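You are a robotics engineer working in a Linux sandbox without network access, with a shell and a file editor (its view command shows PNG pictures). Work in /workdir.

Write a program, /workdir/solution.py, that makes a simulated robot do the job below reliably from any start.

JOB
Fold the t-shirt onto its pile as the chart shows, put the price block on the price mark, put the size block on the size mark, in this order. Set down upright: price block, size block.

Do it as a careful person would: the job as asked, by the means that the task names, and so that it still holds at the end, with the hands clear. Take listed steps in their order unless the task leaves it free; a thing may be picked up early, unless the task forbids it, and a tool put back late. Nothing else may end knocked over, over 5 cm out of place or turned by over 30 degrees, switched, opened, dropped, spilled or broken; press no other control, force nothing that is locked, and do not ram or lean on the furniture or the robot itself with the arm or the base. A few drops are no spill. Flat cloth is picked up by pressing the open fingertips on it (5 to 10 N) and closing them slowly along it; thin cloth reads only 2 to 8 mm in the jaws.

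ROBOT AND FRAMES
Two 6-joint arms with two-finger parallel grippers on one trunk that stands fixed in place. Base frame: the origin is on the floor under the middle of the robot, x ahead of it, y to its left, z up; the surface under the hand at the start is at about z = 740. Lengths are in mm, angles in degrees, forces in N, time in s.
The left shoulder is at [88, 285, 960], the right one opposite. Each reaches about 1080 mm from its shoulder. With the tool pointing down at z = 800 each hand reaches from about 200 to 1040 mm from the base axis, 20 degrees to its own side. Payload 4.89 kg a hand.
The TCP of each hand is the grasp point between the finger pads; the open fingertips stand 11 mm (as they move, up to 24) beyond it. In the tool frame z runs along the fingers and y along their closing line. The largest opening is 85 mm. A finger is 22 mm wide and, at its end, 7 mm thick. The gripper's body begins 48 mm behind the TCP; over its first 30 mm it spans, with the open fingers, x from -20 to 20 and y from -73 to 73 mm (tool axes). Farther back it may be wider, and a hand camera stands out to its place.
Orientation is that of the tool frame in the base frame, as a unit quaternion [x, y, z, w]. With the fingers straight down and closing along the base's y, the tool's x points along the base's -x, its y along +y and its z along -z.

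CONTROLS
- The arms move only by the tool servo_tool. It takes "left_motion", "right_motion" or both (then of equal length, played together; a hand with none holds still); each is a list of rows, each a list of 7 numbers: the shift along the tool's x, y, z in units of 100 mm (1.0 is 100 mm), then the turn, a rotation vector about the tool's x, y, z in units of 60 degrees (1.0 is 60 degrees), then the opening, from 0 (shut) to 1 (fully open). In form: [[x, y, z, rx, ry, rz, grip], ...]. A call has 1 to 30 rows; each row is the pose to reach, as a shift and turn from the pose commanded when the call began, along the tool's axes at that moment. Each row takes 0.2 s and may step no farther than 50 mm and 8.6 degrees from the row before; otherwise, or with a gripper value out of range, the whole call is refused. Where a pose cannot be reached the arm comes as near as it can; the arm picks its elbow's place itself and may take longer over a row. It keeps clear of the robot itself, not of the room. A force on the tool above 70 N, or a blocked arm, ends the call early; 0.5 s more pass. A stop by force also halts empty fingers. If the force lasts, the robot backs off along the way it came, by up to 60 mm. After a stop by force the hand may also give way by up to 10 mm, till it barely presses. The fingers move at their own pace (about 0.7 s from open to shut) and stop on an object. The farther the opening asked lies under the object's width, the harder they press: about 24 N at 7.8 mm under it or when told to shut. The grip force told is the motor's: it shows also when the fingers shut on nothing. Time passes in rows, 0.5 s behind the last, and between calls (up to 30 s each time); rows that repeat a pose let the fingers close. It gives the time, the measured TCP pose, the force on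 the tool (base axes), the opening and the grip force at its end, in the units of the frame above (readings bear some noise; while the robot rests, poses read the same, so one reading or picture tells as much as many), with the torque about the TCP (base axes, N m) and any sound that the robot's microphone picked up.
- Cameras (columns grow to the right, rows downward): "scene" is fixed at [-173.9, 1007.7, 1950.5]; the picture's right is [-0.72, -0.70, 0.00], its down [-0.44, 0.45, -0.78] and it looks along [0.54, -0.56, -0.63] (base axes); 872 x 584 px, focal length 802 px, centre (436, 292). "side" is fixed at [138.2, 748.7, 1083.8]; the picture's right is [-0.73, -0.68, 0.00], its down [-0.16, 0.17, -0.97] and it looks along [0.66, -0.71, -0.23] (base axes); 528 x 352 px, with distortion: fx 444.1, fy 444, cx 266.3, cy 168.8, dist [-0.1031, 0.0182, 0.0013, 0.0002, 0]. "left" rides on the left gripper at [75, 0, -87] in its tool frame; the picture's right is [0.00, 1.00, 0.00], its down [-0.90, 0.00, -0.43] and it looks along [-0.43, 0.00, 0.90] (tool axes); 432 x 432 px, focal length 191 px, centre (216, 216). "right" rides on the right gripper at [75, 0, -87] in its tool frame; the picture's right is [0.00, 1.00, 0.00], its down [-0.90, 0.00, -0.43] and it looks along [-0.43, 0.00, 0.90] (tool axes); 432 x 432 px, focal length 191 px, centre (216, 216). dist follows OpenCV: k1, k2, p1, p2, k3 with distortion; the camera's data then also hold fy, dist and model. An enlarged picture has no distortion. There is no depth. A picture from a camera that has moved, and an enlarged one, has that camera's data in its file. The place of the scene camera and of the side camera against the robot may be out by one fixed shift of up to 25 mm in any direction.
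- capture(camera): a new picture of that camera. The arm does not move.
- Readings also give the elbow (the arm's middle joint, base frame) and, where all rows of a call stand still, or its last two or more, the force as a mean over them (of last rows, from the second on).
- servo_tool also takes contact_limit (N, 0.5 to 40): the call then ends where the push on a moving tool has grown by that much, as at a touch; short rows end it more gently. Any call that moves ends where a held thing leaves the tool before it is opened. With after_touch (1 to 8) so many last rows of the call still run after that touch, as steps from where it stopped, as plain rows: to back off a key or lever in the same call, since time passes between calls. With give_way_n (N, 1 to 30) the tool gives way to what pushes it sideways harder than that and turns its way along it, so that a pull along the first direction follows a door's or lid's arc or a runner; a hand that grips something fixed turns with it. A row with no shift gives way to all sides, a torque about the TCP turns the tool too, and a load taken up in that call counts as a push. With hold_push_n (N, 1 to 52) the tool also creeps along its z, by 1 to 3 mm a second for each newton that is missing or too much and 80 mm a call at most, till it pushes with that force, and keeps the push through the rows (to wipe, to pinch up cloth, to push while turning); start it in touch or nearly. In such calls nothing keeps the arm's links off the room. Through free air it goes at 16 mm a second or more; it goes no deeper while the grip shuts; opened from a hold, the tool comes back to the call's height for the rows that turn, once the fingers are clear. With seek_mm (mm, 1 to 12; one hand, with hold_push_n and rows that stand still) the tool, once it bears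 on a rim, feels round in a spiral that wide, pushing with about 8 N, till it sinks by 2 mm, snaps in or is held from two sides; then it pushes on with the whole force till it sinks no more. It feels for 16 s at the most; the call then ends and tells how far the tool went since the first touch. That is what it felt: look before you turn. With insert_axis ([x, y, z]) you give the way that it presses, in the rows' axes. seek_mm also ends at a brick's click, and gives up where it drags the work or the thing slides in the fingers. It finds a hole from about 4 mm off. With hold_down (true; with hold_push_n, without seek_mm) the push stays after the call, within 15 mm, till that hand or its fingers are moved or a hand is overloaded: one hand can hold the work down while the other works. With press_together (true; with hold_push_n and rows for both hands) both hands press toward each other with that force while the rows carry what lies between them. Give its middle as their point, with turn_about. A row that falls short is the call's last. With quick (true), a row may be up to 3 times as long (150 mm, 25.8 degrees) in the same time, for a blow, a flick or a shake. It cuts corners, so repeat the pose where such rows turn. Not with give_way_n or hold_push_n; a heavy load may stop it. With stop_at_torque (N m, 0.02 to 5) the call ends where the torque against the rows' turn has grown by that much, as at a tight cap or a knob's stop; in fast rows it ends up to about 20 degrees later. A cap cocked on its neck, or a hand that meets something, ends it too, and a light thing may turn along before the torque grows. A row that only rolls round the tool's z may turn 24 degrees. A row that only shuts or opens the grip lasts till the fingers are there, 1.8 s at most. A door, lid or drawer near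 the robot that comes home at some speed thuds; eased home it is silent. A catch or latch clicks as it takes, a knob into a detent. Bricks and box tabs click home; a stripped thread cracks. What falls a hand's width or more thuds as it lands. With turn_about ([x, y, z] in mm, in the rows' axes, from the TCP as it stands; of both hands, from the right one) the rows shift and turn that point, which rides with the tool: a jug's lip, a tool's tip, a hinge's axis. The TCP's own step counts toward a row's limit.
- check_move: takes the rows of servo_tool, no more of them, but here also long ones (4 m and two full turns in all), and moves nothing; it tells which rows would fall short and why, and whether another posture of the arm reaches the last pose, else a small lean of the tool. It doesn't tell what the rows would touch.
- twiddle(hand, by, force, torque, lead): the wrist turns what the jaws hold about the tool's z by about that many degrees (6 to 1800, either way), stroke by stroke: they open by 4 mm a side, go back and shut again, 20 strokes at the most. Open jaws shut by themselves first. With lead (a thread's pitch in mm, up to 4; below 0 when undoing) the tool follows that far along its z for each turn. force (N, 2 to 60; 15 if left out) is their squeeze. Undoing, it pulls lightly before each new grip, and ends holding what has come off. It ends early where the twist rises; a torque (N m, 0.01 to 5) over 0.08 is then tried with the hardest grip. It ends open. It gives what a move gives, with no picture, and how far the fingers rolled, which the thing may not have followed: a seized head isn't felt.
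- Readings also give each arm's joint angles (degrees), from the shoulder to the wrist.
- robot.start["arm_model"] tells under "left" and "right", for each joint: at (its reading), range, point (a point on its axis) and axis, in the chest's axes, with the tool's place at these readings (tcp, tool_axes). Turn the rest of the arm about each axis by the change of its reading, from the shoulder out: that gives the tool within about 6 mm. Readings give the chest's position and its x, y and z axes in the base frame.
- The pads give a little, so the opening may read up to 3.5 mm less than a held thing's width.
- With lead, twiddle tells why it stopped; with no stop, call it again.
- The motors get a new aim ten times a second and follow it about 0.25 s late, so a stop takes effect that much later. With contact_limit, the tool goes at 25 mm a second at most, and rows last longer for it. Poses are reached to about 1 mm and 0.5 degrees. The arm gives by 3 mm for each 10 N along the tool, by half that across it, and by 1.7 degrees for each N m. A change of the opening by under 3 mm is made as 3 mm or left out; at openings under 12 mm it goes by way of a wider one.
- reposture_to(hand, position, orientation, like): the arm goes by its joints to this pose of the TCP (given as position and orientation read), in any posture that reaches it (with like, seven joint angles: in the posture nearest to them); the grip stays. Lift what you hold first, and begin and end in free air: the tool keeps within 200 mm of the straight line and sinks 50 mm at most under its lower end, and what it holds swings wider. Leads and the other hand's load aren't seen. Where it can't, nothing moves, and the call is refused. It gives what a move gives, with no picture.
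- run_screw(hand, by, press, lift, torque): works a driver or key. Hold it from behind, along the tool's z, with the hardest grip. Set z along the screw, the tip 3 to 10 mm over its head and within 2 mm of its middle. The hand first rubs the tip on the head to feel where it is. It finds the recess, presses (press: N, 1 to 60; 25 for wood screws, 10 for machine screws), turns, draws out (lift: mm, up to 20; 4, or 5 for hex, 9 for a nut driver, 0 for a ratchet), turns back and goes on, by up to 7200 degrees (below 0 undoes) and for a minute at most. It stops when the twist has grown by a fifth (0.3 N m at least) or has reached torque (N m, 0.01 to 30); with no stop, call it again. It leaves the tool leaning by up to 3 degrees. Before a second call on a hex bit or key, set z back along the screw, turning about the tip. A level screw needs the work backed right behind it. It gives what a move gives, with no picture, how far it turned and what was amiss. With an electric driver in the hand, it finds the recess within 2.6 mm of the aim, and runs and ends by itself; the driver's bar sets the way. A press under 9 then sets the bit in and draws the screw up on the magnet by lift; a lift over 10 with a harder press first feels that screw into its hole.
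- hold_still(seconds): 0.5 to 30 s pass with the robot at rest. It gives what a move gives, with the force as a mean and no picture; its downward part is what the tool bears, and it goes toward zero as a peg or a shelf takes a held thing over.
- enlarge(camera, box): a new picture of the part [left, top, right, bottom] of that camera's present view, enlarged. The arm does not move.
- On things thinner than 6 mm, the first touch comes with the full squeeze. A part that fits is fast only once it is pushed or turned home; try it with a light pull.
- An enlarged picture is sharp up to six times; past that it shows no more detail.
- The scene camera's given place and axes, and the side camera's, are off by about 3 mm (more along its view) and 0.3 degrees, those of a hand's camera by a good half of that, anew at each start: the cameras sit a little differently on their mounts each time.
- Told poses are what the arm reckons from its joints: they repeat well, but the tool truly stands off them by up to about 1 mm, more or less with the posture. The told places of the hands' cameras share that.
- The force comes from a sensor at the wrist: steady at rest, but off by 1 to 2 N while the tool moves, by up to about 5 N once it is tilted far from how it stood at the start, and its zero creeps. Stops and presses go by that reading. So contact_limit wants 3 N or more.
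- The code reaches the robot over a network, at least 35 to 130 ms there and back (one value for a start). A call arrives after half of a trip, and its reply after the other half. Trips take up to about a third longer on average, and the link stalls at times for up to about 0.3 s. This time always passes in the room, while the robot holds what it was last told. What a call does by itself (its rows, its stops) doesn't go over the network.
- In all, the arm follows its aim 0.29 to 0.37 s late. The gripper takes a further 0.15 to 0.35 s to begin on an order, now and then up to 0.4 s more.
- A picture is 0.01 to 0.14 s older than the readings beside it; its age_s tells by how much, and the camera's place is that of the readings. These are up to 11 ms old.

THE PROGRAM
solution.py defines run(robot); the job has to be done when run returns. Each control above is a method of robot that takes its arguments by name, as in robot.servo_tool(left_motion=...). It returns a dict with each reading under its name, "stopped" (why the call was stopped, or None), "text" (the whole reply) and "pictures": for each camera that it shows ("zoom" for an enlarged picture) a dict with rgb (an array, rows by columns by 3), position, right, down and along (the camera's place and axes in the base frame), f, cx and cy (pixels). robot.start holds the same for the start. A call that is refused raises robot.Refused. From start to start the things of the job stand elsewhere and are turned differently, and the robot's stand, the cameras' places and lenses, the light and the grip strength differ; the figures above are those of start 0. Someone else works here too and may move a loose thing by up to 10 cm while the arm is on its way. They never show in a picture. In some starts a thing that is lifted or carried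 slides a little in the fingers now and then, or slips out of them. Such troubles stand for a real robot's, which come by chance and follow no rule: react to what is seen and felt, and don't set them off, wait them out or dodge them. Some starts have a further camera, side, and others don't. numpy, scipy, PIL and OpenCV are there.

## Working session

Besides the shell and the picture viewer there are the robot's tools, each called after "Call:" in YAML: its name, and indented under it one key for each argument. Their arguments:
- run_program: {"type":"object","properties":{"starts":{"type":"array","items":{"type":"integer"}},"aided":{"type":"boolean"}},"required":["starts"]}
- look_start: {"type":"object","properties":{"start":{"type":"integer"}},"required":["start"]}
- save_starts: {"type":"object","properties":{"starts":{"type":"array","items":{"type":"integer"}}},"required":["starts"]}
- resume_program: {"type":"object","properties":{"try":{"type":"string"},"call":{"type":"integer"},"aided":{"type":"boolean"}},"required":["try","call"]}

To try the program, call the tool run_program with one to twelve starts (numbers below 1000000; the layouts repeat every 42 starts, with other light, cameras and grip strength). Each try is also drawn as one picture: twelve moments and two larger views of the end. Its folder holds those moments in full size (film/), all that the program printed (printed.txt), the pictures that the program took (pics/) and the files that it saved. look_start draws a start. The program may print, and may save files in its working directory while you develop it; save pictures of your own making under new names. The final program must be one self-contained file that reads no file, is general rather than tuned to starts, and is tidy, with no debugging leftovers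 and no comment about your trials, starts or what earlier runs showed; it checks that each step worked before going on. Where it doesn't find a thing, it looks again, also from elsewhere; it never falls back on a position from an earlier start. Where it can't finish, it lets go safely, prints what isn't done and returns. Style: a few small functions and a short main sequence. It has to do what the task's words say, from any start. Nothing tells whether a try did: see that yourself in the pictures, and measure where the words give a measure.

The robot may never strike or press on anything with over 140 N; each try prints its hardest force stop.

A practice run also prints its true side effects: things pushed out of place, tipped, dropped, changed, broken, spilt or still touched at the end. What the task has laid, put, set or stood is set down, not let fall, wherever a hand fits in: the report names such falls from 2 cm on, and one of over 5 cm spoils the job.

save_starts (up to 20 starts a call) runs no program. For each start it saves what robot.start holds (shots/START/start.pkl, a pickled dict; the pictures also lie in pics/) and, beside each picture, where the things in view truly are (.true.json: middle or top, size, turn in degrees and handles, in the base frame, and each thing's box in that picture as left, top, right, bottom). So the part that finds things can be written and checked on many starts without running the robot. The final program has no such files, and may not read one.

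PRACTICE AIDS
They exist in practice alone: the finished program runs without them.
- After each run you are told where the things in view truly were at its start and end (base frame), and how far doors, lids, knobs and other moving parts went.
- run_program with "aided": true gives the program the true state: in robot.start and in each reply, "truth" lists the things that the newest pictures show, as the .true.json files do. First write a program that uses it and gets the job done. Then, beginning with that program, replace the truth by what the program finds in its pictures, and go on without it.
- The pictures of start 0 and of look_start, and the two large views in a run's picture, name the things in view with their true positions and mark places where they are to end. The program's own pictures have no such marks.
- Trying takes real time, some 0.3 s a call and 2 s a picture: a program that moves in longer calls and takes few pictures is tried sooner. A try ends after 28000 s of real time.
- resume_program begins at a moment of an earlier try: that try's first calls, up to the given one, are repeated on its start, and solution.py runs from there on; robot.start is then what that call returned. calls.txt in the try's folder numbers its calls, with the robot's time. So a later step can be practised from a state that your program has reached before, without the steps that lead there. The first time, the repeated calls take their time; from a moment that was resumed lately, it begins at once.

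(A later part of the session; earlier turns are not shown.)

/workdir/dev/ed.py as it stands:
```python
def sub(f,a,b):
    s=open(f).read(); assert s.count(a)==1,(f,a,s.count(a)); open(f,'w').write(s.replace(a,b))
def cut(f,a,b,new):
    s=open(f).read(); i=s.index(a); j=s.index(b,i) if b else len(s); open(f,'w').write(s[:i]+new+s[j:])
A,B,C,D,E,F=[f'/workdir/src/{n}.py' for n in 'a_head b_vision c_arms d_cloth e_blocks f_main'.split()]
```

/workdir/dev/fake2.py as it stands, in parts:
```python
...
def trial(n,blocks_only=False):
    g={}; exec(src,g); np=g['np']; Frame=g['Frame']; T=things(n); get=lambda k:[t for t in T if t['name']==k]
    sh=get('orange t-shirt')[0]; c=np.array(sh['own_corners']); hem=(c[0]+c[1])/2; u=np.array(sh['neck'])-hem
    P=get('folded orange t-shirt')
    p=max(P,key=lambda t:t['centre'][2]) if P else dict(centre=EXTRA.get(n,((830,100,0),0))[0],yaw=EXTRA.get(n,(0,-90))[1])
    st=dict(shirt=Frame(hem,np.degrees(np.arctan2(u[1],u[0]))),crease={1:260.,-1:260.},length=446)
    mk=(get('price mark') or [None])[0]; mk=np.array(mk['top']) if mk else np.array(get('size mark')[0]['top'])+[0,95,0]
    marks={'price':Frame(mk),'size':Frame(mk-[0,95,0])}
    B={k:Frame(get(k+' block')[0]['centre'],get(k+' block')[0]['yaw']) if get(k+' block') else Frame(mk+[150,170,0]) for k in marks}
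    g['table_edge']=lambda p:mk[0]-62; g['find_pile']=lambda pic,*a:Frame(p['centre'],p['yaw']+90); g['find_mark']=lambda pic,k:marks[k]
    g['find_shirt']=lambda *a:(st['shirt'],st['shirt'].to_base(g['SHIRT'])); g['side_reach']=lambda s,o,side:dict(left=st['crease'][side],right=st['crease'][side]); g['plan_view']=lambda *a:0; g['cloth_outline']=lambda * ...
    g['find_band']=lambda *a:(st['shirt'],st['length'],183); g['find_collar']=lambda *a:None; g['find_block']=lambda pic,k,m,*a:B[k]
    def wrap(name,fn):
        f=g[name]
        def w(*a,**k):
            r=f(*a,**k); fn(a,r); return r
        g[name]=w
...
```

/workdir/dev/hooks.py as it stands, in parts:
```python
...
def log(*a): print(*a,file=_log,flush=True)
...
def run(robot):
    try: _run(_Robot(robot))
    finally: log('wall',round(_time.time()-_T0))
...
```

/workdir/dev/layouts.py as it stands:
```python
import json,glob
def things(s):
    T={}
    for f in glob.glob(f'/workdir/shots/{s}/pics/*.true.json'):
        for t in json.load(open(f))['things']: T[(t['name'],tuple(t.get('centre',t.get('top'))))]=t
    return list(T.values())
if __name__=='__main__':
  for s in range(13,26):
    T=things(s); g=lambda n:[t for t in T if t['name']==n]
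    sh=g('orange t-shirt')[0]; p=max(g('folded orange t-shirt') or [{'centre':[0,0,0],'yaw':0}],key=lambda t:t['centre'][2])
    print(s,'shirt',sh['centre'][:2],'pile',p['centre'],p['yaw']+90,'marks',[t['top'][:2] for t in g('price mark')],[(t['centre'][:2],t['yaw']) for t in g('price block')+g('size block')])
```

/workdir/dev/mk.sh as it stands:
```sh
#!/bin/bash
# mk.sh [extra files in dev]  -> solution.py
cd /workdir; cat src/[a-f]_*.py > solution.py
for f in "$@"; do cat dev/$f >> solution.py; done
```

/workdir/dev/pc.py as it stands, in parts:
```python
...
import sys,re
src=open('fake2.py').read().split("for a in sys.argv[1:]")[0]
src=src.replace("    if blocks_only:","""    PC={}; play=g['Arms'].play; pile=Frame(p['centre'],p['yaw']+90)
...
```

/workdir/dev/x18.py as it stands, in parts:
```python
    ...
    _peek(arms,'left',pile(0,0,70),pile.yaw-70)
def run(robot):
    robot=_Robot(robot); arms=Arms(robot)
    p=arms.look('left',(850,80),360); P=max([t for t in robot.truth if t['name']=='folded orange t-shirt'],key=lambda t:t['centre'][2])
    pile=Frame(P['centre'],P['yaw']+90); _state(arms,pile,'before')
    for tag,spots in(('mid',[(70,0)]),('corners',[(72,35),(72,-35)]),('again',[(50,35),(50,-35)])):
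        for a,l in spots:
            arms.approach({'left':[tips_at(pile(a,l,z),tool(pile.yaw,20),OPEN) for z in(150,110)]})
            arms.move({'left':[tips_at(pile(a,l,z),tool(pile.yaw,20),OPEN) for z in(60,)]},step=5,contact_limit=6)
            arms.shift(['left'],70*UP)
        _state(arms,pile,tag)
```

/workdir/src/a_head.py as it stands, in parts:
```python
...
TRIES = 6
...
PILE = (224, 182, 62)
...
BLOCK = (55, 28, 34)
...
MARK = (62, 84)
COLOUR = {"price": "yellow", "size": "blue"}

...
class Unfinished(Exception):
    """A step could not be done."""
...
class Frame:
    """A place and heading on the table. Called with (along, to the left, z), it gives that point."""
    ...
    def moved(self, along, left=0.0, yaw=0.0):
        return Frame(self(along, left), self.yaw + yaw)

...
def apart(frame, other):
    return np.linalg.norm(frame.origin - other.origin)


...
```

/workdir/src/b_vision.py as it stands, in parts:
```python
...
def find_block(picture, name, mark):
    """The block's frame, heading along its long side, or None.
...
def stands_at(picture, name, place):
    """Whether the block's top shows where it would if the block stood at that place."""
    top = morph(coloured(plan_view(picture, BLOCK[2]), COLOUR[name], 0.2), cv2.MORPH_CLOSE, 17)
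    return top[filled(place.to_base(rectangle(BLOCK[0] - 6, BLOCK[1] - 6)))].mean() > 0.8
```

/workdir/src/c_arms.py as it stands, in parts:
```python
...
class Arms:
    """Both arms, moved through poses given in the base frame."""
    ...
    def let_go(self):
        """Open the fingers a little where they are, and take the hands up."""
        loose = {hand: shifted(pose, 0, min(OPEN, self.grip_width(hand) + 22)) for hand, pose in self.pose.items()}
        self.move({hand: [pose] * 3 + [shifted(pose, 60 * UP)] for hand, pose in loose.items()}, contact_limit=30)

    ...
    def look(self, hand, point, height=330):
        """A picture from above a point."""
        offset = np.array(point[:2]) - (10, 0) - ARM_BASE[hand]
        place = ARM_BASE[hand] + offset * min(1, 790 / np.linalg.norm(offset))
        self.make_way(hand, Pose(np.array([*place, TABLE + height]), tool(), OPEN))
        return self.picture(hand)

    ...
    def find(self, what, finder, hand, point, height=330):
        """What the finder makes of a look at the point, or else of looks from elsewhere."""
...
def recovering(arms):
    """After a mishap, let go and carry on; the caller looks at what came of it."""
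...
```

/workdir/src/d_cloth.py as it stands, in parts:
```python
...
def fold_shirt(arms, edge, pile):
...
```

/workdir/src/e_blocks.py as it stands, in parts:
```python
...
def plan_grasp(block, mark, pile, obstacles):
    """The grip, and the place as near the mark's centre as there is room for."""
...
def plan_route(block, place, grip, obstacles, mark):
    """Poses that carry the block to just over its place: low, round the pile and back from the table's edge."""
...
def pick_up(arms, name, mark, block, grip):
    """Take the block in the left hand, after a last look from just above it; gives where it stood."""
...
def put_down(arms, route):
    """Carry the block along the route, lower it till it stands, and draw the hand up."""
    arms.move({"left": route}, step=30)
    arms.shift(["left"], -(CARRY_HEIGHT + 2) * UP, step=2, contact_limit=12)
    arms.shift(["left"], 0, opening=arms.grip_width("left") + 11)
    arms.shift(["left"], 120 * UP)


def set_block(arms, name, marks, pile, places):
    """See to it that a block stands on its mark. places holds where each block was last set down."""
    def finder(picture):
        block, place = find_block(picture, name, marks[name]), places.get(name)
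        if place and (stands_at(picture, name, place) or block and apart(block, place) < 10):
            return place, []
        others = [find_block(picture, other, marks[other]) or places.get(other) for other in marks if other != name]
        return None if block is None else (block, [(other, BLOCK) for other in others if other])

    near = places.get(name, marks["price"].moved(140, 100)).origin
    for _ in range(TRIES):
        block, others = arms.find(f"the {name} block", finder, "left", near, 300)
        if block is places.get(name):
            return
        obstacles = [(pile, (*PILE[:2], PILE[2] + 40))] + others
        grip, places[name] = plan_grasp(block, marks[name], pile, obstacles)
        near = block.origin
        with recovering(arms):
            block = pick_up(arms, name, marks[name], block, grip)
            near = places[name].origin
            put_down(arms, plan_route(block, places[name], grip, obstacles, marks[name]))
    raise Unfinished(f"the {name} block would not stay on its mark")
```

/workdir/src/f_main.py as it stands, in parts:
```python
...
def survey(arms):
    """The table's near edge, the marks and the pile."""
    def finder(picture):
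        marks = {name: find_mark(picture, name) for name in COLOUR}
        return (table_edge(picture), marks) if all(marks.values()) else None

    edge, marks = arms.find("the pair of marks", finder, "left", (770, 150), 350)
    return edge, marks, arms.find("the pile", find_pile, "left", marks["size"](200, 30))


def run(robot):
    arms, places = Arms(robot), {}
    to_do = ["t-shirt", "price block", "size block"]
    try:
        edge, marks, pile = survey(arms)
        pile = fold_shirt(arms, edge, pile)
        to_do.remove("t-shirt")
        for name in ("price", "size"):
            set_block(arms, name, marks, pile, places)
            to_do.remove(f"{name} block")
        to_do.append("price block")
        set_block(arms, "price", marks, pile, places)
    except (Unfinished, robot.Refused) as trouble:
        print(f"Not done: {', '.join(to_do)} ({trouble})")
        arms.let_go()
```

View /workdir/dev/t.png

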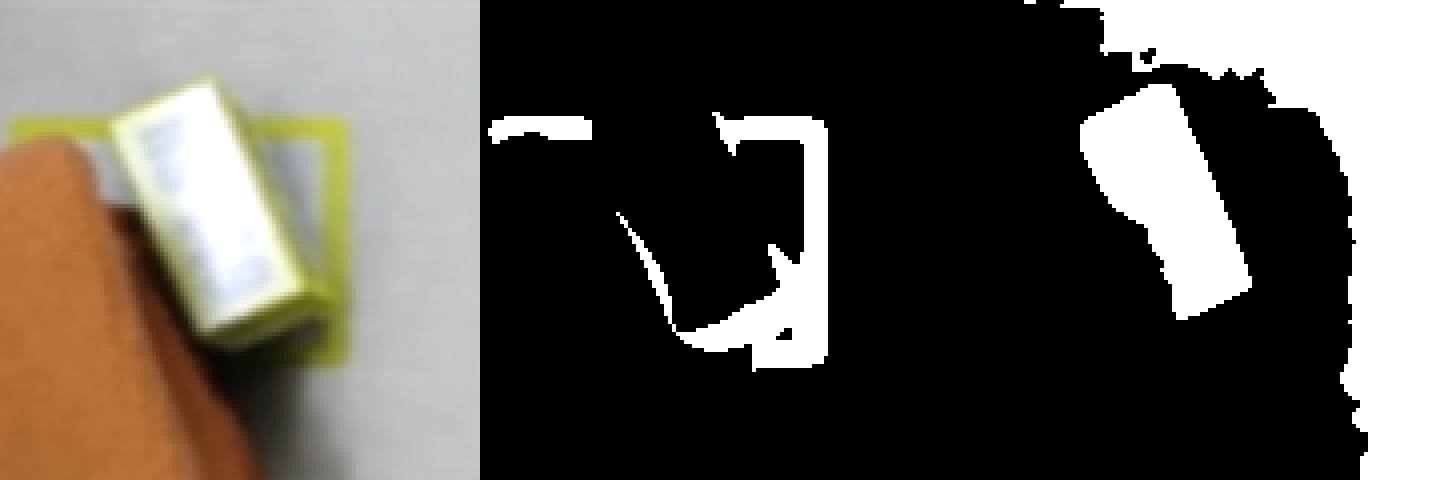

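```bash
cd /workdir/dev; python3 - <<'E'
from ed import *
cut(E,'def set_block(',None,'''def see_blocks(arms, name, marks, places, near):
    """The block's frame, and the frames where the other block was seen or last set down."""
    other = "size" if name == "price" else "price"
    seen = {}

    def finder(picture):
        for which, mark in marks.items():
            seen[which] = find_block(picture, which, mark) or seen.get(which)
        others = [frame for frame in (seen[other], places.get(other)) if frame]
        return (seen[name], others) if seen[name] and others else None

    return arms.find("a block", finder, "left", near.origin, 300)


def set_block(arms, name, marks, pile, places):
    """Take a block to its mark. places holds where each block was last set down."""
    near = places.get(name, marks["price"].moved(140, 100))
    for _ in range(TRIES):
        near, others = see_blocks(arms, name, marks, places, near)
        obstacles = [(pile, (*PILE[:2], PILE[2] + 40))] + [(other, BLOCK) for other in others]
        grip, place = plan_grasp(near, marks[name], pile, obstacles)
        with recovering(arms):
            block = pick_up(arms, name, marks[name], near, grip)
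            near = places[name] = place
            put_down(arms, plan_route(block, place, grip, obstacles, marks[name]))
            return
    raise Unfinished(f"the {name} block could not be carried")


def is_set(arms, name, mark, place):
    """Whether a block stands where it was set down. Glare may hide it from one look, but not from two."""
    def shows_it(picture):
        block = find_block(picture, name, mark)
        return stands_at(picture, name, place) or block is not None and apart(block, place) < 10

    return place is not None and any(shows_it(arms.look("left", place.origin + aside * Y, 300)) for aside in (0, 80))


''')
cut(F,'def run(',None,'''def run(robot):
    arms, places = Arms(robot), {}
    to_do = ["t-shirt", "price", "size"]
    try:
        edge, marks, pile = survey(arms)
        pile = fold_shirt(arms, edge, pile)
        to_do.remove("t-shirt")
        for _ in range(2 * TRIES):
            set_block(arms, to_do[0], marks, pile, places)
            to_do = [name for name, mark in marks.items() if not is_set(arms, name, mark, places.get(name))]
            if not to_do:
                return
        raise Unfinished("a block would not stay on its mark")
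    except (Unfinished, robot.Refused) as trouble:
        print("Not done:", ", ".join(name + " block" * (name in COLOUR) for name in to_do), f"({trouble})")
        arms.let_go()
''')
E
tail -5 ../src/e_blocks.py | cat -A | tail -4 | cut -c1-40
python3 - <<'E'
import glob,re,collections
c=collections.Counter()
for f in sorted(glob.glob('/workdir/runs/0[345]*/log.txt')):
    L=[l for l in open(f) if '   truth' not in l]
    # planning looks: capture followed by two find_block and plan_grasp
    k=0
    for i,l in enumerate(L):
        if '> plan_grasp' in l:
            fb=[x for x in L[i-3:i] if '> find_block' in x]; k+=1
            if fb and 'None' in fb[-1]: c[f'other none {min(k,3)}']+=1; 
            if fb and 'None' in fb[-1] and k==1: print(f)
            c[f'plans {min(k,3)}']+=1
        if 'approach<pick_up' in l and i+2<len(L) and 'capture' in L[i+1]:
            c['last looks']+=1
            if 'None' in L[i+2]: c['last look none']+=1; print('last none',f)
print(c)
E
```

```text
$
    return place is not None and any(sho
$
$
/workdir/runs/031_start10/log.txt
last none /workdir/runs/034_start57/log.txt
last none /workdir/runs/052_start382/log.txt
Counter({'last looks': 285, 'plans 1': 125, 'plans 2': 125, 'other none 2': 109, 'plans 3': 35, 'other none 3': 15, 'last look none': 2, 'other none 1': 1})
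```

```bash
cd /workdir/dev; python3 - <<'E'
from ed import *
sub(A,'COLOUR = {"price": "yellow", "size": "blue"}','PRICE, SIZE = "price block", "size block"\nCOLOUR = {PRICE: "yellow", SIZE: "blue"}')
sub(E,'other = "size" if name == "price" else "price"\n    seen = {}','other, seen = SIZE if name == PRICE else PRICE, {}')
sub(E,'marks["price"].moved','marks[PRICE].moved')
sub(E,'f"the {name} block could not be carried"','f"the {name} could not be carried"')
sub(F,'marks["size"]','marks[SIZE]')
sub(F,'["t-shirt", "price", "size"]','["t-shirt", PRICE, SIZE]')
sub(F,'''print("Not done:", ", ".join(name + " block" * (name in COLOUR) for name in to_do), f"({trouble})")''','''print(f"Not done: {', '.join(to_do)} ({trouble})")''')
sub('fake2.py',"marks={'price':Frame(mk),'size':Frame(mk-[0,95,0])}","marks={'price block':Frame(mk),'size block':Frame(mk-[0,95,0])}")
s=open('fake2.py').read().replace("get(k+' block')","get(k)"); open('fake2.py','w').write(s)
E
grep -n '"price\|"size' ../src/*.py; LIM=32 python3 fake2.py -b 17 5 | cut -c1-250; head -c 1500 hn.py; echo; head -c 900 tv4.py; echo; head -c 600 scan.py
```

```text
../src/a_head.py:31:PRICE, SIZE = "price block", "size block"
start 17 time 44 calls 34 pile [766.0, 144.0] 22.0 edge 587.0 | price block across (270, 10) off [-4. 18.] yaw -338.0 z 0x44 max 6 n 14 minx 52 | size block across (270, 10) off [0. 0.] yaw -248.0 z 9x44 max 44 n 38 minx 15
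start 5 time 41 calls 34 pile [806.0, 144.0] -19.0 edge 587.0 | price block across (270, 10) off [0. 0.] yaw -289.0 z 13x44 max 44 n 36 minx 57 | size block across (90, 10) off [0. 0.] yaw -90.0 z 12x44 max 44 n 20 minx 28
import re,glob,sys
from an1 import *
for d in sorted(glob.glob(sys.argv[1])):
    L=open(d+'/log.txt').read().split('\n'); out=[]; last=None; pile=None; done=False
    for i,l in enumerate(L):
        if l.startswith('   truth'):
            m=re.match(r'   truth ([\d.]+) (\[\[.*\]\]) (\[.*\])',l); last=(float(m[1]),np.array(eval(m[2])),np.array(eval(m[3])))
        m=re.search(r'find_band \(F\(([-\d]+),([-\d]+),([-\d.]+)\) ([\d.]+) ([\d.]+)',l)
        if m:
            f=Frame([float(m[1]),float(m[2])],float(m[3])); h=f.to_local(last[1][:2]); n=f.to_local(last[2])
            s=f'L{float(m[4]):.0f} W{float(m[5]):.0f} h{h[0].round().astype(int)}{h[1].round().astype(int)} n{n.round().astype(int)}'
            if float(m[4])<300 and (not out or out[-1][:3]!=s[:3] or abs(f.yaw+90)>20): out.append(s)
        m=re.search(r'pile fold end F\(([-\d]+),([-\d]+),([-\d.]+)\)',l)
        if m:
            f=Frame([float(m[1]),float(m[2])],float(m[3])); h=f.to_local(last[1][:2]); n=f.to_local(last[2])
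            out.append(f'LAID top {last[0]-802:.0f} h{h[0].round().astype(int)}{h[1].round().astype(int)} n{n.round().astype(int)} d {h[:,0].mean()-n[0]:.0f}')
    print(d[-3:],' | '.join(out))

from an1 import *
# block finder on every left picture of the block phase: compare old and new
go={}; exec(''.join(open(f'/workdir/src_old2/{f}.py').read() for f in('a_head','b_vision')),go)
for d in sorted(glob.glob(sys.argv[1])):
    log=open(d+'/log.txt').read(); m=re.findall(r'find_mark F\(([-\d]+),([-\d]+)',log)[:2]; marks={k:Frame([float(v) for v in x]) for k,x in zip(COLOUR,m)}
    Z=sorted(glob.glob(d+'/pics/*zoom.png'))[-1]; out=[]
    m=re.findall(r'pile fold end F\(([-\d]+),([-\d]+),([-\d.]+)\)',log); pile=Frame([float(v) for v in m[0][:2]],float(m[0][2])).moved(112)
    L=sorted(glob.glob(d+'/pics/*_left.png')); laid=pile.to_local(cloth_outline(plan_view(load([f for f in L if f<Z][-1]),82),pile.origin))
    for f in [f for f in L if f>Z]:
        p=load(f)
        for k in marks:
            a,b=go['find_block'](p,k,marks[k]),find_block(p,k,marks[k]); s=lambda F:None if F is 
import sys,glob,pickle,cv2,numpy as np,os
from rect import project
from scipy import ndimage
def sweep(f):
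    d=pickle.load(open(f,'rb')); a=np.radians(d['yaw']); u=np.array([np.cos(a),np.sin(a),0]); v=np.array([-u[1],u[0],0]); ha,hs=d['half']; k=1.25
    A,S=np.meshgrid(np.arange(ha,-ha,-1/k),np.arange(hs,-hs,-1/k),indexing='ij'); X0=d['origin']+A[...,None]*u+S[...,None]*v
    zs=np.arange(-4,64,1.5); G=[]
    for p in d['pics']:
        g=np.log(p['rgb'].astype(np.float32)[...,:2].sum(2)+10); g=cv2.GaussianBlur(g,(0,0),.7)-cv2.GaussianBlur(g,(0,0),3.5); G.append(g/np.sqrt(cv2.GaussianBlur(g
```

```bash
cd /workdir/dev; python3 hn.py '../runs/054*' | sed 's/.*LAID/LAID/' ; grep -h 'pat_down<' ../runs/054*/log.txt | grep -c stopped; grep -h 'pat_down<' ../runs/054*/log.txt | grep stopped | cut -c1-90 | head -24; ./mk.sh hooks.py
```

```text
LAID top 30 h[214  30][210 -37] n[196   6] d 15
LAID top 32 h[222  30][220 -25] n[211   0] d 10
LAID top 32 h[211  27][217 -34] n[213  -3] d 0
LAID top 33 h[217  21][207 -38] n[211  -2] d 1
LAID top 33 h[216  47][218 -42] n[213   3] d 4
LAID top 34 h[224  42][217 -39] n[202   4] d 19
LAID top 33 h[213  36][213 -43] n[202   1] d 11
LAID top 37 h[208  16][202 -37] n[198   9] d 7
LAID top 33 h[212  31][203 -39] n[208   0] d -1
LAID top 33 h[206  32][209 -39] n[204   4] d 3
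LAID top 32 h[212  31][215 -35] n[205   3] d 9
LAID top 28 h[212  31][216 -38] n[208   4] d 6
24
[87] pat_down<fold_shirt t=174 | l [862 228 822] e[1.2 0.5 7.7] F[0.3 0.9 3.4] w85.7 f0.7 
[91] pat_down<fold_shirt t=180 | l [877 160 819] e[2.  0.2 5.3] F[0.1 1.6 2.6] w85.2 f0.1 
[87] pat_down<fold_shirt t=175 | l [954 108 823] e[-0.3  0.5  8.9] F[1.2 0.3 2.1] w85.2 f0
[91] pat_down<fold_shirt t=181 | l [956  38 821] e[-0.1  0.3  6.6] F[1.8 0.5 2.3] w85.2 f0
[87] pat_down<fold_shirt t=178 | l [956 171 822] e[ 0.4 -0.   7.7] F[ 0.9 -1.   3.6] w85.2
[91] pat_down<fold_shirt t=184 | l [961 100 822] e[ 0.3 -0.9  7.8] F[-0.6  0.1  3. ] w85.2
[87] pat_down<fold_shirt t=173 | l [896 154 821] e[0.1 0.7 7.3] F[0.2 0.5 3.5] w85.7 f0.8 
[91] pat_down<fold_shirt t=179 | l [874  86 821] e[ 0.1 -0.9  7.3] F[-0.3  0.8  3. ] w85.2
[87] pat_down<fold_shirt t=184 | l [859 195 823] e[-0.1 -0.2  9. ] F[ 1.  -0.3  1.7] w85.2
[91] pat_down<fold_shirt t=190 | l [891 131 823] e[ 1.2 -1.1  8.6] F[ 0.6 -0.4  2.1] w85.6
[87] pat_down<fold_shirt t=176 | l [966 162 823] e[-0.5 -0.8  9.1] F[0.2 0.8 2.8] w85.2 f0
[91] pat_down<fold_shirt t=183 | l [977  93 822] e[ 1.  -0.6  7.6] F[-0.5  0.1  2.2] w85.2
[87] pat_down<fold_shirt t=182 | l [844 193 822] e[-0.1 -0.7  7.9] F[ 1.1 -0.8  3.1] w85.1
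[91] pat_down<fold_shirt t=189 | l [841 123 820] e[ 0.2 -0.5  6. ] F[0.5 0.1 2.4] w85.6 f0
[87] pat_down<fold_shirt t=176 | l [942  78 823] e[0.5 0.4 8.7] F[-1.2  1.6  1.6] w85.0 f0
[91] pat_down<fold_shirt t=182 | l [916  12 821] e[ 0.  -0.5  7.2] F[-0.2  1.8  0.6] w85.0
[87] pat_down<fold_shirt t=171 | l [825 208 822] e[0.8 0.1 8.1] F[-1.1 -0.3  2. ] w85.2 f0
[91] pat_down<fold_shirt t=177 | l [852 143 824] e[0.  0.3 9.5] F[-0.4  0.1  1.7] w85.2 f0
[87] pat_down<fold_shirt t=180 | l [885 144 822] e[0.6 0.3 7.9] F[0.3 0.2 2.6] w85.1 f0.1 
[91] pat_down<fold_shirt t=186 | l [886  72 822] e[ 0.4 -1.2  8.2] F[-0.1  0.4  3. ] w85.1
[87] pat_down<fold_shirt t=181 | l [845 144 823] e[-0.8  0.9  9.2] F[0.  0.7 3.5] w85.2 f1
[91] pat_down<fold_shirt t=187 | l [830  75 822] e[ 0.1 -0.4  7.6] F[0.6 1.6 3.4] w85.2 f0
[87] pat_down<fold_shirt t=176 | l [872  42 823] e[0.3 0.7 8.5] F[-0.4  0.6  1.9] w85.3 f0
[91] pat_down<fold_shirt t=182 | l [877 -29 822] e[ 0.4 -0.3  8.1] F[-0.8  1.2  2.6] w85.7
```

Call:
run_program:
  starts: [437,472,479,480,481,483,476,482,463,465,473,477]
  aided: true

```text
start 437: the program ran to its end; ended at 238 s after 131 calls; force stops 0; side effects: none; picture: runs/055_start437/film.png
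truly, at the start (base frame, mm): orange t-shirt middle [850.0, -286.0, 742.0], its own corners (two of the hem, then the upper outer ends) [[619.0, -454.0, 742.0], [618.0, -121.0, 742.0], [964.0, -34.0, 743.0], [966.0, -538.0, 743.0]], the middle of its top edge [1053.0, -286.0, 742.0], 100% lying open; price block middle [642.0, 363.0, 757.0], turned 136.0 degrees; price mark top [647.0, 190.0, 740.0], turned -90.0 degrees; size block middle [828.0, 333.0, 757.0], turned 49.0 degrees; size mark top [647.0, 95.0, 740.0], turned -90.0 degrees; folded orange t-shirt middle [766.0, 144.0, 792.0], turned -68.0 degrees; folded orange t-shirt middle [777.0, 143.0, 771.0], turned -67.0 degrees; folded orange t-shirt middle [769.0, 147.0, 750.0], turned -69.0 degrees
truly, at the end (base frame, mm): orange t-shirt middle [760.0, 136.0, 813.0], its own corners (two of the hem, then the upper outer ends) [[846.0, 205.0, 815.0], [876.0, 154.0, 813.0], [743.0, 177.0, 816.0], [803.0, 95.0, 815.0]], the middle of its top edge [846.0, 190.0, 809.0], 28% lying open; price block middle [643.0, 203.0, 757.0], turned 24.0 degrees; price mark top [647.0, 190.0, 740.0], turned -90.0 degrees; size block middle [648.0, 95.0, 757.0], turned 113.0 degrees; size mark top [647.0, 95.0, 740.0], turned -90.0 degrees; folded orange t-shirt middle [768.0, 142.0, 792.0], turned -66.0 degrees; folded orange t-shirt middle [778.0, 140.0, 771.0], turned -64.0 degrees; folded orange t-shirt middle [771.0, 143.0, 750.0], turned -67.0 degrees

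start 472: the program ran to its end; ended at 250 s after 131 calls; force stops 0; side effects: none; picture: runs/055_start472/film.png
truly, at the start (base frame, mm): orange t-shirt middle [841.0, -305.0, 742.0], its own corners (two of the hem, then the upper outer ends) [[622.0, -488.0, 742.0], [598.0, -156.0, 742.0], [937.0, -45.0, 743.0], [974.0, -548.0, 743.0]], the middle of its top edge [1043.0, -290.0, 742.0], 100% lying open; price block middle [643.0, 336.0, 757.0], turned 76.0 degrees; price mark top [647.0, 190.0, 740.0], turned -90.0 degrees; size block middle [837.0, 351.0, 757.0], turned 108.0 degrees; size mark top [647.0, 95.0, 740.0], turned -90.0 degrees; folded orange t-shirt middle [761.0, 161.0, 792.0], turned -93.0 degrees; folded orange t-shirt middle [772.0, 157.0, 771.0], turned -92.0 degrees; folded orange t-shirt middle [765.0, 160.0, 750.0], turned -95.0 degrees
truly, at the end (base frame, mm): orange t-shirt middle [760.0, 163.0, 814.0], its own corners (two of the hem, then the upper outer ends) [[865.0, 196.0, 813.0], [866.0, 123.0, 818.0], [770.0, 215.0, 816.0], [773.0, 104.0, 811.0]], the middle of its top edge [866.0, 165.0, 810.0], 27% lying open; price block middle [637.0, 191.0, 757.0], turned 87.0 degrees; price mark top [647.0, 190.0, 740.0], turned -90.0 degrees; size block middle [632.0, 94.0, 757.0], turned 90.0 degrees; size mark top [647.0, 95.0, 740.0], turned -90.0 degrees; folded orange t-shirt middle [765.0, 160.0, 792.0], turned -93.0 degrees; folded orange t-shirt middle [775.0, 156.0, 771.0], turned -92.0 degrees; folded orange t-shirt middle [769.0, 160.0, 750.0], turned -94.0 degrees

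start 479: the program ran to its end; ended at 254 s after 140 calls; force stops 0; side effects: none; picture: runs/055_start479/film.png
truly, at the start (base frame, mm): orange t-shirt middle [850.0, -286.0, 742.0], its own corners (two of the hem, then the upper outer ends) [[619.0, -454.0, 742.0], [618.0, -121.0, 742.0], [964.0, -34.0, 743.0], [966.0, -538.0, 743.0]], the middle of its top edge [1053.0, -286.0, 742.0], 100% lying open; price block middle [642.0, 363.0, 757.0], turned 136.0 degrees; price mark top [647.0, 190.0, 740.0], turned -90.0 degrees; size block middle [828.0, 333.0, 757.0], turned 49.0 degrees; size mark top [647.0, 95.0, 740.0], turned -90.0 degrees; folded orange t-shirt middle [766.0, 144.0, 792.0], turned -68.0 degrees; folded orange t-shirt middle [777.0, 143.0, 771.0], turned -67.0 degrees; folded orange t-shirt middle [769.0, 147.0, 750.0], turned -69.0 degrees
truly, at the end (base frame, mm): orange t-shirt middle [752.0, 132.0, 814.0], its own corners (two of the hem, then the upper outer ends) [[819.0, 190.0, 817.0], [873.0, 144.0, 814.0], [734.0, 177.0, 815.0], [790.0, 86.0, 813.0]], the middle of its top edge [839.0, 179.0, 808.0], 28% lying open; price block middle [644.0, 205.0, 757.0], turned 23.0 degrees; price mark top [647.0, 190.0, 740.0], turned -90.0 degrees; size block middle [647.0, 92.0, 757.0], turned 113.0 degrees; size mark top [647.0, 95.0, 740.0], turned -90.0 degrees; folded orange t-shirt middle [767.0, 142.0, 792.0], turned -66.0 degrees; folded orange t-shirt middle [778.0, 140.0, 771.0], turned -65.0 degrees; folded orange t-shirt middle [770.0, 144.0, 750.0], turned -68.0 degrees

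start 480: the program ran to its end; ended at 271 s after 142 calls; force stops 0; side effects: none; picture: runs/055_start480/film.png
truly, at the start (base frame, mm): orange t-shirt middle [849.0, -340.0, 742.0], its own corners (two of the hem, then the upper outer ends) [[604.0, -487.0, 742.0], [632.0, -155.0, 742.0], [984.0, -98.0, 743.0], [943.0, -601.0, 743.0]], the middle of its top edge [1051.0, -357.0, 742.0], 100% lying open; price block middle [823.0, 260.0, 757.0], turned 152.0 degrees; price mark top [647.0, 140.0, 740.0], turned -90.0 degrees; size block middle [693.0, 284.0, 757.0], turned -163.0 degrees; size mark top [647.0, 45.0, 740.0], turned -90.0 degrees
truly, at the end (base frame, mm): orange t-shirt middle [759.0, 84.0, 813.0], its own corners (two of the hem, then the upper outer ends) [[876.0, 107.0, 814.0], [870.0, 52.0, 815.0], [762.0, 130.0, 815.0], [782.0, 24.0, 812.0]], the middle of its top edge [856.0, 90.0, 809.0], 28% lying open; price block middle [638.0, 144.0, 757.0], turned -81.0 degrees; price mark top [647.0, 140.0, 740.0], turned -90.0 degrees; size block middle [643.0, 45.0, 757.0], turned -90.0 degrees; size mark top [647.0, 45.0, 740.0], turned -90.0 degrees; folded orange t-shirt middle [771.0, 84.0, 792.0], turned -90.0 degrees; folded orange t-shirt middle [784.0, 83.0, 771.0], turned -88.0 degrees; folded orange t-shirt middle [775.0, 86.0, 750.0], turned -91.0 degrees

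start 481: the program ran to its end; ended at 246 s after 133 calls; force stops 0; side effects: none; picture: runs/055_start481/film.png
truly, at the start (base frame, mm): orange t-shirt middle [900.0, -289.0, 742.0], its own corners (two of the hem, then the upper outer ends) [[660.0, -442.0, 742.0], [678.0, -110.0, 742.0], [1028.0, -43.0, 743.0], [1001.0, -547.0, 743.0]], the middle of its top edge [1102.0, -300.0, 742.0], 100% lying open; price block middle [778.0, 309.0, 757.0], turned 155.0 degrees; price mark top [697.0, 190.0, 740.0], turned -90.0 degrees; size block middle [945.0, 307.0, 757.0], turned 119.0 degrees; size mark top [697.0, 95.0, 740.0], turned -90.0 degrees; folded orange t-shirt middle [805.0, 109.0, 792.0], turned -90.0 degrees; folded orange t-shirt middle [818.0, 108.0, 771.0], turned -89.0 degrees; folded orange t-shirt middle [809.0, 112.0, 750.0], turned -91.0 degrees
truly, at the end (base frame, mm): orange t-shirt middle [804.0, 105.0, 813.0], its own corners (two of the hem, then the upper outer ends) [[917.0, 136.0, 815.0], [916.0, 77.0, 813.0], [812.0, 156.0, 815.0], [824.0, 53.0, 812.0]], the middle of its top edge [904.0, 112.0, 809.0], 28% lying open; price block middle [678.0, 188.0, 757.0], turned -91.0 degrees; price mark top [697.0, 190.0, 740.0], turned -90.0 degrees; size block middle [681.0, 90.0, 757.0], turned 91.0 degrees; size mark top [697.0, 95.0, 740.0], turned -90.0 degrees; folded orange t-shirt middle [810.0, 108.0, 792.0], turned -89.0 degrees; folded orange t-shirt middle [823.0, 109.0, 771.0], turned -87.0 degrees; folded orange t-shirt middle [815.0, 112.0, 750.0], turned -90.0 degrees

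start 483: the program ran to its end; ended at 249 s after 132 calls; force stops 0; side effects: none; picture: runs/055_start483/film.png
truly, at the start (base frame, mm): orange t-shirt middle [867.0, -327.0, 742.0], its own corners (two of the hem, then the upper outer ends) [[635.0, -494.0, 742.0], [635.0, -161.0, 742.0], [982.0, -75.0, 743.0], [982.0, -580.0, 743.0]], the middle of its top edge [1070.0, -327.0, 742.0], 100% lying open; price block middle [823.0, 294.0, 757.0], turned -172.0 degrees; price mark top [647.0, 190.0, 740.0], turned -90.0 degrees; size block middle [727.0, 322.0, 757.0], turned 132.0 degrees; size mark top [647.0, 95.0, 740.0], turned -90.0 degrees; folded orange t-shirt middle [763.0, 127.0, 792.0], turned -104.0 degrees; folded orange t-shirt middle [772.0, 117.0, 771.0], turned -103.0 degrees; folded orange t-shirt middle [767.0, 126.0, 750.0], turned -106.0 degrees
truly, at the end (base frame, mm): orange t-shirt middle [761.0, 131.0, 813.0], its own corners (two of the hem, then the upper outer ends) [[876.0, 139.0, 815.0], [863.0, 74.0, 813.0], [776.0, 171.0, 815.0], [763.0, 76.0, 811.0]], the middle of its top edge [865.0, 113.0, 810.0], 27% lying open; price block middle [651.0, 192.0, 757.0], turned -103.0 degrees; price mark top [647.0, 190.0, 740.0], turned -90.0 degrees; size block middle [629.0, 104.0, 757.0], turned 77.0 degrees; size mark top [647.0, 95.0, 740.0], turned -90.0 degrees; folded orange t-shirt middle [767.0, 124.0, 792.0], turned -102.0 degrees; folded orange t-shirt middle [776.0, 113.0, 771.0], turned -101.0 degrees; folded orange t-shirt middle [771.0, 122.0, 750.0], turned -104.0 degrees

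start 476: the program ran to its end; ended at 249 s after 131 calls; force stops 0; side effects: none; picture: runs/055_start476/film.png
truly, at the start (base frame, mm): orange t-shirt middle [819.0, -201.0, 742.0], its own corners (two of the hem, then the upper outer ends) [[588.0, -368.0, 742.0], [587.0, -35.0, 742.0], [934.0, 51.0, 743.0], [934.0, -454.0, 743.0]], the middle of its top edge [1022.0, -201.0, 742.0], 100% lying open; price block middle [757.0, 364.0, 757.0], turned 46.0 degrees; price mark top [647.0, 240.0, 740.0], turned -90.0 degrees; size block middle [890.0, 334.0, 757.0], turned 10.0 degrees; size mark top [647.0, 145.0, 740.0], turned -90.0 degrees; folded orange t-shirt middle [773.0, 166.0, 792.0], turned -96.0 degrees; folded orange t-shirt middle [783.0, 160.0, 771.0], turned -95.0 degrees; folded orange t-shirt middle [777.0, 164.0, 750.0], turned -97.0 degrees
truly, at the end (base frame, mm): orange t-shirt middle [765.0, 167.0, 814.0], its own corners (two of the hem, then the upper outer ends) [[873.0, 190.0, 813.0], [870.0, 120.0, 812.0], [770.0, 204.0, 817.0], [783.0, 105.0, 812.0]], the middle of its top edge [873.0, 170.0, 810.0], 27% lying open; price block middle [649.0, 241.0, 757.0], turned 90.0 degrees; price mark top [647.0, 240.0, 740.0], turned -90.0 degrees; size block middle [646.0, 147.0, 757.0], turned 85.0 degrees; size mark top [647.0, 145.0, 740.0], turned -90.0 degrees; folded orange t-shirt middle [776.0, 166.0, 792.0], turned -96.0 degrees; folded orange t-shirt middle [786.0, 160.0, 771.0], turned -95.0 degrees; folded orange t-shirt middle [780.0, 164.0, 750.0], turned -97.0 degrees; basket tray middle [545.0, -945.0, 978.0], turned 179.0 degrees

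start 482: the program ran to its end; ended at 249 s after 132 calls; force stops 0; side effects: none; picture: runs/055_start482/film.png
truly, at the start (base frame, mm): orange t-shirt middle [844.0, -319.0, 742.0], its own corners (two of the hem, then the upper outer ends) [[615.0, -489.0, 742.0], [610.0, -156.0, 742.0], [955.0, -65.0, 743.0], [962.0, -570.0, 743.0]], the middle of its top edge [1047.0, -316.0, 742.0], 100% lying open; price block middle [713.0, 297.0, 757.0], turned -11.0 degrees; price mark top [647.0, 190.0, 740.0], turned -90.0 degrees; size block middle [789.0, 307.0, 757.0], turned 150.0 degrees; size mark top [647.0, 95.0, 740.0], turned -90.0 degrees; folded orange t-shirt middle [811.0, 144.0, 792.0], turned -88.0 degrees; folded orange t-shirt middle [824.0, 145.0, 771.0], turned -87.0 degrees; folded orange t-shirt middle [816.0, 148.0, 750.0], turned -90.0 degrees
truly, at the end (base frame, mm): orange t-shirt middle [794.0, 148.0, 814.0], its own corners (two of the hem, then the upper outer ends) [[896.0, 177.0, 813.0], [896.0, 113.0, 812.0], [802.0, 194.0, 815.0], [817.0, 90.0, 812.0]], the middle of its top edge [901.0, 151.0, 810.0], 27% lying open; price block middle [639.0, 195.0, 757.0], turned 90.0 degrees; price mark top [647.0, 190.0, 740.0], turned -90.0 degrees; size block middle [644.0, 92.0, 757.0], turned 92.0 degrees; size mark top [647.0, 95.0, 740.0], turned -90.0 degrees; folded orange t-shirt middle [811.0, 144.0, 792.0], turned -89.0 degrees; folded orange t-shirt middle [824.0, 145.0, 771.0], turned -87.0 degrees; folded orange t-shirt middle [816.0, 148.0, 750.0], turned -90.0 degrees

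start 463: the program ran to its end; ended at 245 s after 132 calls; force stops 0; side effects: none; picture: runs/055_start463/film.png
truly, at the start (base frame, mm): orange t-shirt middle [849.0, -193.0, 742.0], its own corners (two of the hem, then the upper outer ends) [[626.0, -371.0, 742.0], [610.0, -38.0, 742.0], [951.0, 65.0, 743.0], [976.0, -440.0, 743.0]], the middle of its top edge [1052.0, -183.0, 742.0], 100% lying open; price block middle [663.0, 409.0, 757.0], turned 63.0 degrees; price mark top [647.0, 290.0, 740.0], turned -90.0 degrees; size block middle [752.0, 449.0, 757.0], turned -152.0 degrees; size mark top [647.0, 195.0, 740.0], turned -90.0 degrees; folded orange t-shirt middle [847.0, 211.0, 792.0], turned -86.0 degrees; folded orange t-shirt middle [860.0, 214.0, 771.0], turned -85.0 degrees; folded orange t-shirt middle [854.0, 217.0, 750.0], turned -88.0 degrees
truly, at the end (base frame, mm): orange t-shirt middle [836.0, 209.0, 813.0], its own corners (two of the hem, then the upper outer ends) [[942.0, 239.0, 813.0], [947.0, 182.0, 819.0], [838.0, 259.0, 816.0], [861.0, 144.0, 812.0]], the middle of its top edge [940.0, 225.0, 811.0], 27% lying open; price block middle [646.0, 292.0, 757.0], turned 90.0 degrees; price mark top [647.0, 290.0, 740.0], turned -90.0 degrees; size block middle [646.0, 197.0, 757.0], turned -91.0 degrees; size mark top [647.0, 195.0, 740.0], turned -90.0 degrees; folded orange t-shirt middle [847.0, 211.0, 792.0], turned -86.0 degrees; folded orange t-shirt middle [860.0, 214.0, 771.0], turned -85.0 degrees; folded orange t-shirt middle [854.0, 217.0, 750.0], turned -88.0 degrees; basket tray middle [545.0, -895.0, 978.0], turned 179.0 degrees

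start 465: the program ran to its end; ended at 243 s after 131 calls; force stops 0; side effects: none; picture: runs/055_start465/film.png
truly, at the start (base frame, mm): orange t-shirt middle [835.0, -262.0, 742.0], its own corners (two of the hem, then the upper outer ends) [[608.0, -434.0, 742.0], [600.0, -101.0, 742.0], [944.0, -7.0, 743.0], [956.0, -512.0, 743.0]], the middle of its top edge [1038.0, -257.0, 742.0], 100% lying open; price block middle [794.0, 312.0, 757.0], turned 150.0 degrees; price mark top [647.0, 190.0, 740.0], turned -90.0 degrees; size block middle [657.0, 362.0, 757.0], turned 30.0 degrees; size mark top [647.0, 95.0, 740.0], turned -90.0 degrees; folded orange t-shirt middle [827.0, 129.0, 792.0], turned -86.0 degrees; folded orange t-shirt middle [840.0, 131.0, 771.0], turned -85.0 degrees; folded orange t-shirt middle [834.0, 134.0, 750.0], turned -88.0 degrees
truly, at the end (base frame, mm): orange t-shirt middle [819.0, 128.0, 815.0], its own corners (two of the hem, then the upper outer ends) [[932.0, 168.0, 816.0], [926.0, 111.0, 813.0], [815.0, 175.0, 815.0], [836.0, 83.0, 812.0]], the middle of its top edge [921.0, 132.0, 809.0], 26% lying open; price block middle [647.0, 186.0, 757.0], turned 90.0 degrees; price mark top [647.0, 190.0, 740.0], turned -90.0 degrees; size block middle [646.0, 93.0, 757.0], turned 90.0 degrees; size mark top [647.0, 95.0, 740.0], turned -90.0 degrees; folded orange t-shirt middle [827.0, 129.0, 792.0], turned -86.0 degrees; folded orange t-shirt middle [840.0, 131.0, 771.0], turned -85.0 degrees; folded orange t-shirt middle [834.0, 134.0, 750.0], turned -88.0 degrees

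start 473: the program ran to its end; ended at 243 s after 130 calls; force stops 0; side effects: none; picture: runs/055_start473/film.png
truly, at the start (base frame, mm): orange t-shirt middle [892.0, -188.0, 742.0], its own corners (two of the hem, then the upper outer ends) [[650.0, -338.0, 742.0], [672.0, -6.0, 742.0], [1024.0, 56.0, 743.0], [989.0, -447.0, 743.0]], the middle of its top edge [1094.0, -202.0, 742.0], 100% lying open; price block middle [897.0, 373.0, 757.0], turned -3.0 degrees; price mark top [697.0, 290.0, 740.0], turned -90.0 degrees; size block middle [724.0, 364.0, 757.0], turned 131.0 degrees; size mark top [697.0, 195.0, 740.0], turned -90.0 degrees; folded orange t-shirt middle [807.0, 197.0, 792.0], turned -83.0 degrees; folded orange t-shirt middle [819.0, 202.0, 771.0], turned -82.0 degrees; folded orange t-shirt middle [813.0, 205.0, 750.0], turned -84.0 degrees
truly, at the end (base frame, mm): orange t-shirt middle [801.0, 203.0, 813.0], its own corners (two of the hem, then the upper outer ends) [[912.0, 237.0, 818.0], [914.0, 186.0, 820.0], [800.0, 241.0, 817.0], [826.0, 152.0, 812.0]], the middle of its top edge [901.0, 218.0, 810.0], 27% lying open; price block middle [701.0, 293.0, 757.0], turned 8.0 degrees; price mark top [697.0, 290.0, 740.0], turned -90.0 degrees; size block middle [681.0, 194.0, 757.0], turned 98.0 degrees; size mark top [697.0, 195.0, 740.0], turned -90.0 degrees; folded orange t-shirt middle [810.0, 197.0, 792.0], turned -82.0 degrees; folded orange t-shirt middle [822.0, 202.0, 771.0], turned -81.0 degrees; folded orange t-shirt middle [816.0, 206.0, 750.0], turned -83.0 degrees; basket tray middle [595.0, -895.0, 978.0], turned 179.0 degrees

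start 477: the program ran to its end; ended at 251 s after 132 calls; force stops 0; side effects: none; picture: runs/055_start477/film.png
truly, at the start (base frame, mm): orange t-shirt middle [889.0, -279.0, 742.0], its own corners (two of the hem, then the upper outer ends) [[644.0, -425.0, 742.0], [672.0, -94.0, 742.0], [1025.0, -37.0, 743.0], [982.0, -540.0, 743.0]], the middle of its top edge [1091.0, -296.0, 742.0], 100% lying open; price block middle [724.0, 400.0, 757.0], turned 2.0 degrees; price mark top [697.0, 240.0, 740.0], turned -90.0 degrees; size block middle [914.0, 409.0, 757.0], turned 70.0 degrees; size mark top [697.0, 145.0, 740.0], turned -90.0 degrees
truly, at the end (base frame, mm): orange t-shirt middle [830.0, 161.0, 814.0], its own corners (two of the hem, then the upper outer ends) [[926.0, 206.0, 818.0], [939.0, 165.0, 813.0], [833.0, 211.0, 816.0], [868.0, 122.0, 811.0]], the middle of its top edge [931.0, 191.0, 810.0], 27% lying open; price block middle [694.0, 249.0, 757.0], turned -90.0 degrees; price mark top [697.0, 240.0, 740.0], turned -90.0 degrees; size block middle [699.0, 146.0, 757.0], turned 90.0 degrees; size mark top [697.0, 145.0, 740.0], turned -90.0 degrees; folded orange t-shirt middle [837.0, 165.0, 792.0], turned -75.0 degrees; folded orange t-shirt middle [848.0, 168.0, 771.0], turned -74.0 degrees; folded orange t-shirt middle [841.0, 174.0, 750.0], turned -77.0 degrees; basket tray middle [595.0, -945.0, 978.0], turned 179.0 degrees
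```

```bash
cd /workdir/dev; cat judge.py; echo ------; cat along.py | head -40; echo -----; python3 hn.py '../runs/055*' | sed 's/^\(...\).*LAID/\1 LAID/'
```

```text
import sys,glob,json,re,cv2,numpy as np
from PIL import Image
g={}; exec(open('final_v1.py').read(),g); Frame=g['Frame']
def load(p):
    d=json.load(open(p)); d['rgb']=np.array(Image.open(p[:-5]+'.png').convert('RGB')); return d
def rect(p,fr,z,k=1.5):
    a,l=np.meshgrid(np.arange(150,-150,-1/k),np.arange(130,-130,-1/k),indexing='ij')
    P=fr(0,0,z)+a[...,None]*fr.axes[:,0]+l[...,None]*fr.axes[:,1]-p['position']; w=P@p['along']
    im=cv2.remap(p['rgb'],(p['cx']-.5+p['f']*(P@p['right'])/w).astype('f4'),(p['cy']-.5+p['f']*(P@p['down'])/w).astype('f4'),cv2.INTER_CUBIC)
    for grow,c in((0,(255,255,255)),):
        cv2.rectangle(im,(int((130-94.5-grow)*k),int((150-114.5-grow)*k)),(int((130+94.5+grow)*k),int((150+114.5+grow)*k)),c,1)
    return im
tiles=[]
for d in sorted(glob.glob(sys.argv[1])):
    L=sorted(glob.glob(d+'/pics/*_left.json')); R=sorted(glob.glob(d+'/pics/*_right.json')); n=lambda p:int(p.split('/')[-1][:3])
    after=[p for p in L if n(p)>n(R[-1])]; b,a=load(after[0]),load(after[1]); pile=g['find_pile'](b)
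    o=pile.to_local(g['cloth_outline'](g['plan_view'](a,82),pile.origin)); F=g['FOLDED']
    print(d[-2:],'near,right',(o.min(0)-F.min(0)).round(),'far,left',(o.max(0)-F.max(0)).round(),'size',np.ptp(o,axis=0).round())
    im=np.array(Image.open(sorted(glob.glob(d+'/film/*'))[-1]).convert('RGB')); hsv=cv2.cvtColor(im,cv2.COLOR_RGB2HSV)
    m=cv2.morphologyEx(((hsv[...,0]>5)&(hsv[...,0]<20)&(hsv[...,1]>130)&(hsv[...,2]>70)).astype('u1'),cv2.MORPH_OPEN,np.ones((7,7)))
    _,_,st,c=cv2.connectedComponentsWithStats(m); i=1+np.argmax(st[1:,4]); s=max(st[i,2:4])*.75
    crop=cv2.warpAffine(im,np.array([[225/s,0,225-c[i,0]*225/s],[0,225/s,225-c[i,1]*225/s]]),(450,450),flags=cv2.INTER_CUBIC)
    t=np.hstack([rect(a,pile,82),crop]); cv2.putText(t,d[-6:],(4,16),0,.6,(255,255,0),2); tiles.append(t)
while len(tiles)%2: tiles.append(tiles[0]*0)
Image.fromarray(np.vstack([np.hstack(tiles[i:i+2]) for i in range(0,len(tiles),2)])).save('t.png')
------
import re,glob,sys
from an1 import *
from layouts import things
rows=[]
for pat in sys.argv[1:]:
  for d in sorted(glob.glob(pat)):
    n=int(d.split('start')[1])%42; P=[t for t in things(n) if t['name']=='folded orange t-shirt']
    p=max(P,key=lambda t:t['centre'][2]) if P else None
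    if not p or p['centre'][2]<790: continue
    T=Frame(p['centre'],p['yaw']+90); L=open(d+'/log.txt').read().split('\n'); last=None; par=None
    for l in L:
        if l.startswith('   truth'):
            m=re.match(r'   truth ([\d.]+) (\[\[.*\]\]) (\[.*\])',l); last=(float(m[1]),np.array(eval(m[2])),np.array(eval(m[3])))
        m=re.search(r'find_band \(F\(([-\d]+),([-\d]+),([-\d.]+)\) ([\d.]+) ([\d.]+)',l)
        if m: f=Frame([float(m[1]),float(m[2])],float(m[3])); par=(f.to_local(last[2])[0],f.to_local(last[1][:2])[:,0].mean(),f.origin[0],f.yaw)
        m=re.search(r'table_edge (\d+)',l)
        if m: e=int(m[1])
        m=re.search(r'pile fold end F\(([-\d]+),([-\d]+),([-\d.]+)\)',l)
        if m:
            E=Frame([float(m[1]),float(m[2])],float(m[3])).moved(112); pe=T.to_local(E.origin)
            sh=(E.to_local(last[2])[0]+112-par[0]+E.to_local(last[1][:2])[:,0].mean()+112-par[1])/2
            rows.append([int(d.split('start')[1]),n,T.origin[0],T.origin[1],T.yaw,pe[0],pe[1],sh,sh+pe[0],par[2]-e,par[3]+180]); break
r=np.array(rows); r=r[np.argsort(r[:,2])]; np.set_printoptions(precision=0,suppress=True,linewidth=150)
print('start layout x y yaw | est err along,left | shift vs est | vs true | hang | parcel yaw'); print(r); np.set_printoptions(precision=2); print(r.mean(0),r.std(0)); print(np.corrcoef(r[:,2:].T)[5])
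-----
437 LAID top 32 h[210  23][215 -37] n[203   9] d 10
463 LAID top 31 h[209  20][210 -38] n[206   6] d 3
465 LAID top 38 h[219  34][209 -23] n[205  -1] d 9
472 LAID top 35 h[209  39][213 -33] n[211   8] d 0
473 LAID top 31 h[216  24][210 -27] n[202   7] d 11
476 LAID top 37 h[207  31][210 -39] n[209  11] d -0
477 LAID top 32 h[206  16][208 -27] n[207   0] d 0
479 LAID top 32 h[179  26][208 -39] n[192   7] d 1
480 LAID top 31 h[217  20][209 -35] n[196   4] d 17
481 LAID top 32 h[217  25][213 -33] n[203   3] d 12
482 LAID top 35 h[200  30][198 -34] n[204   3] d -5
483 LAID top 38 h[214  34][213 -33] n[208   6] d 5
```

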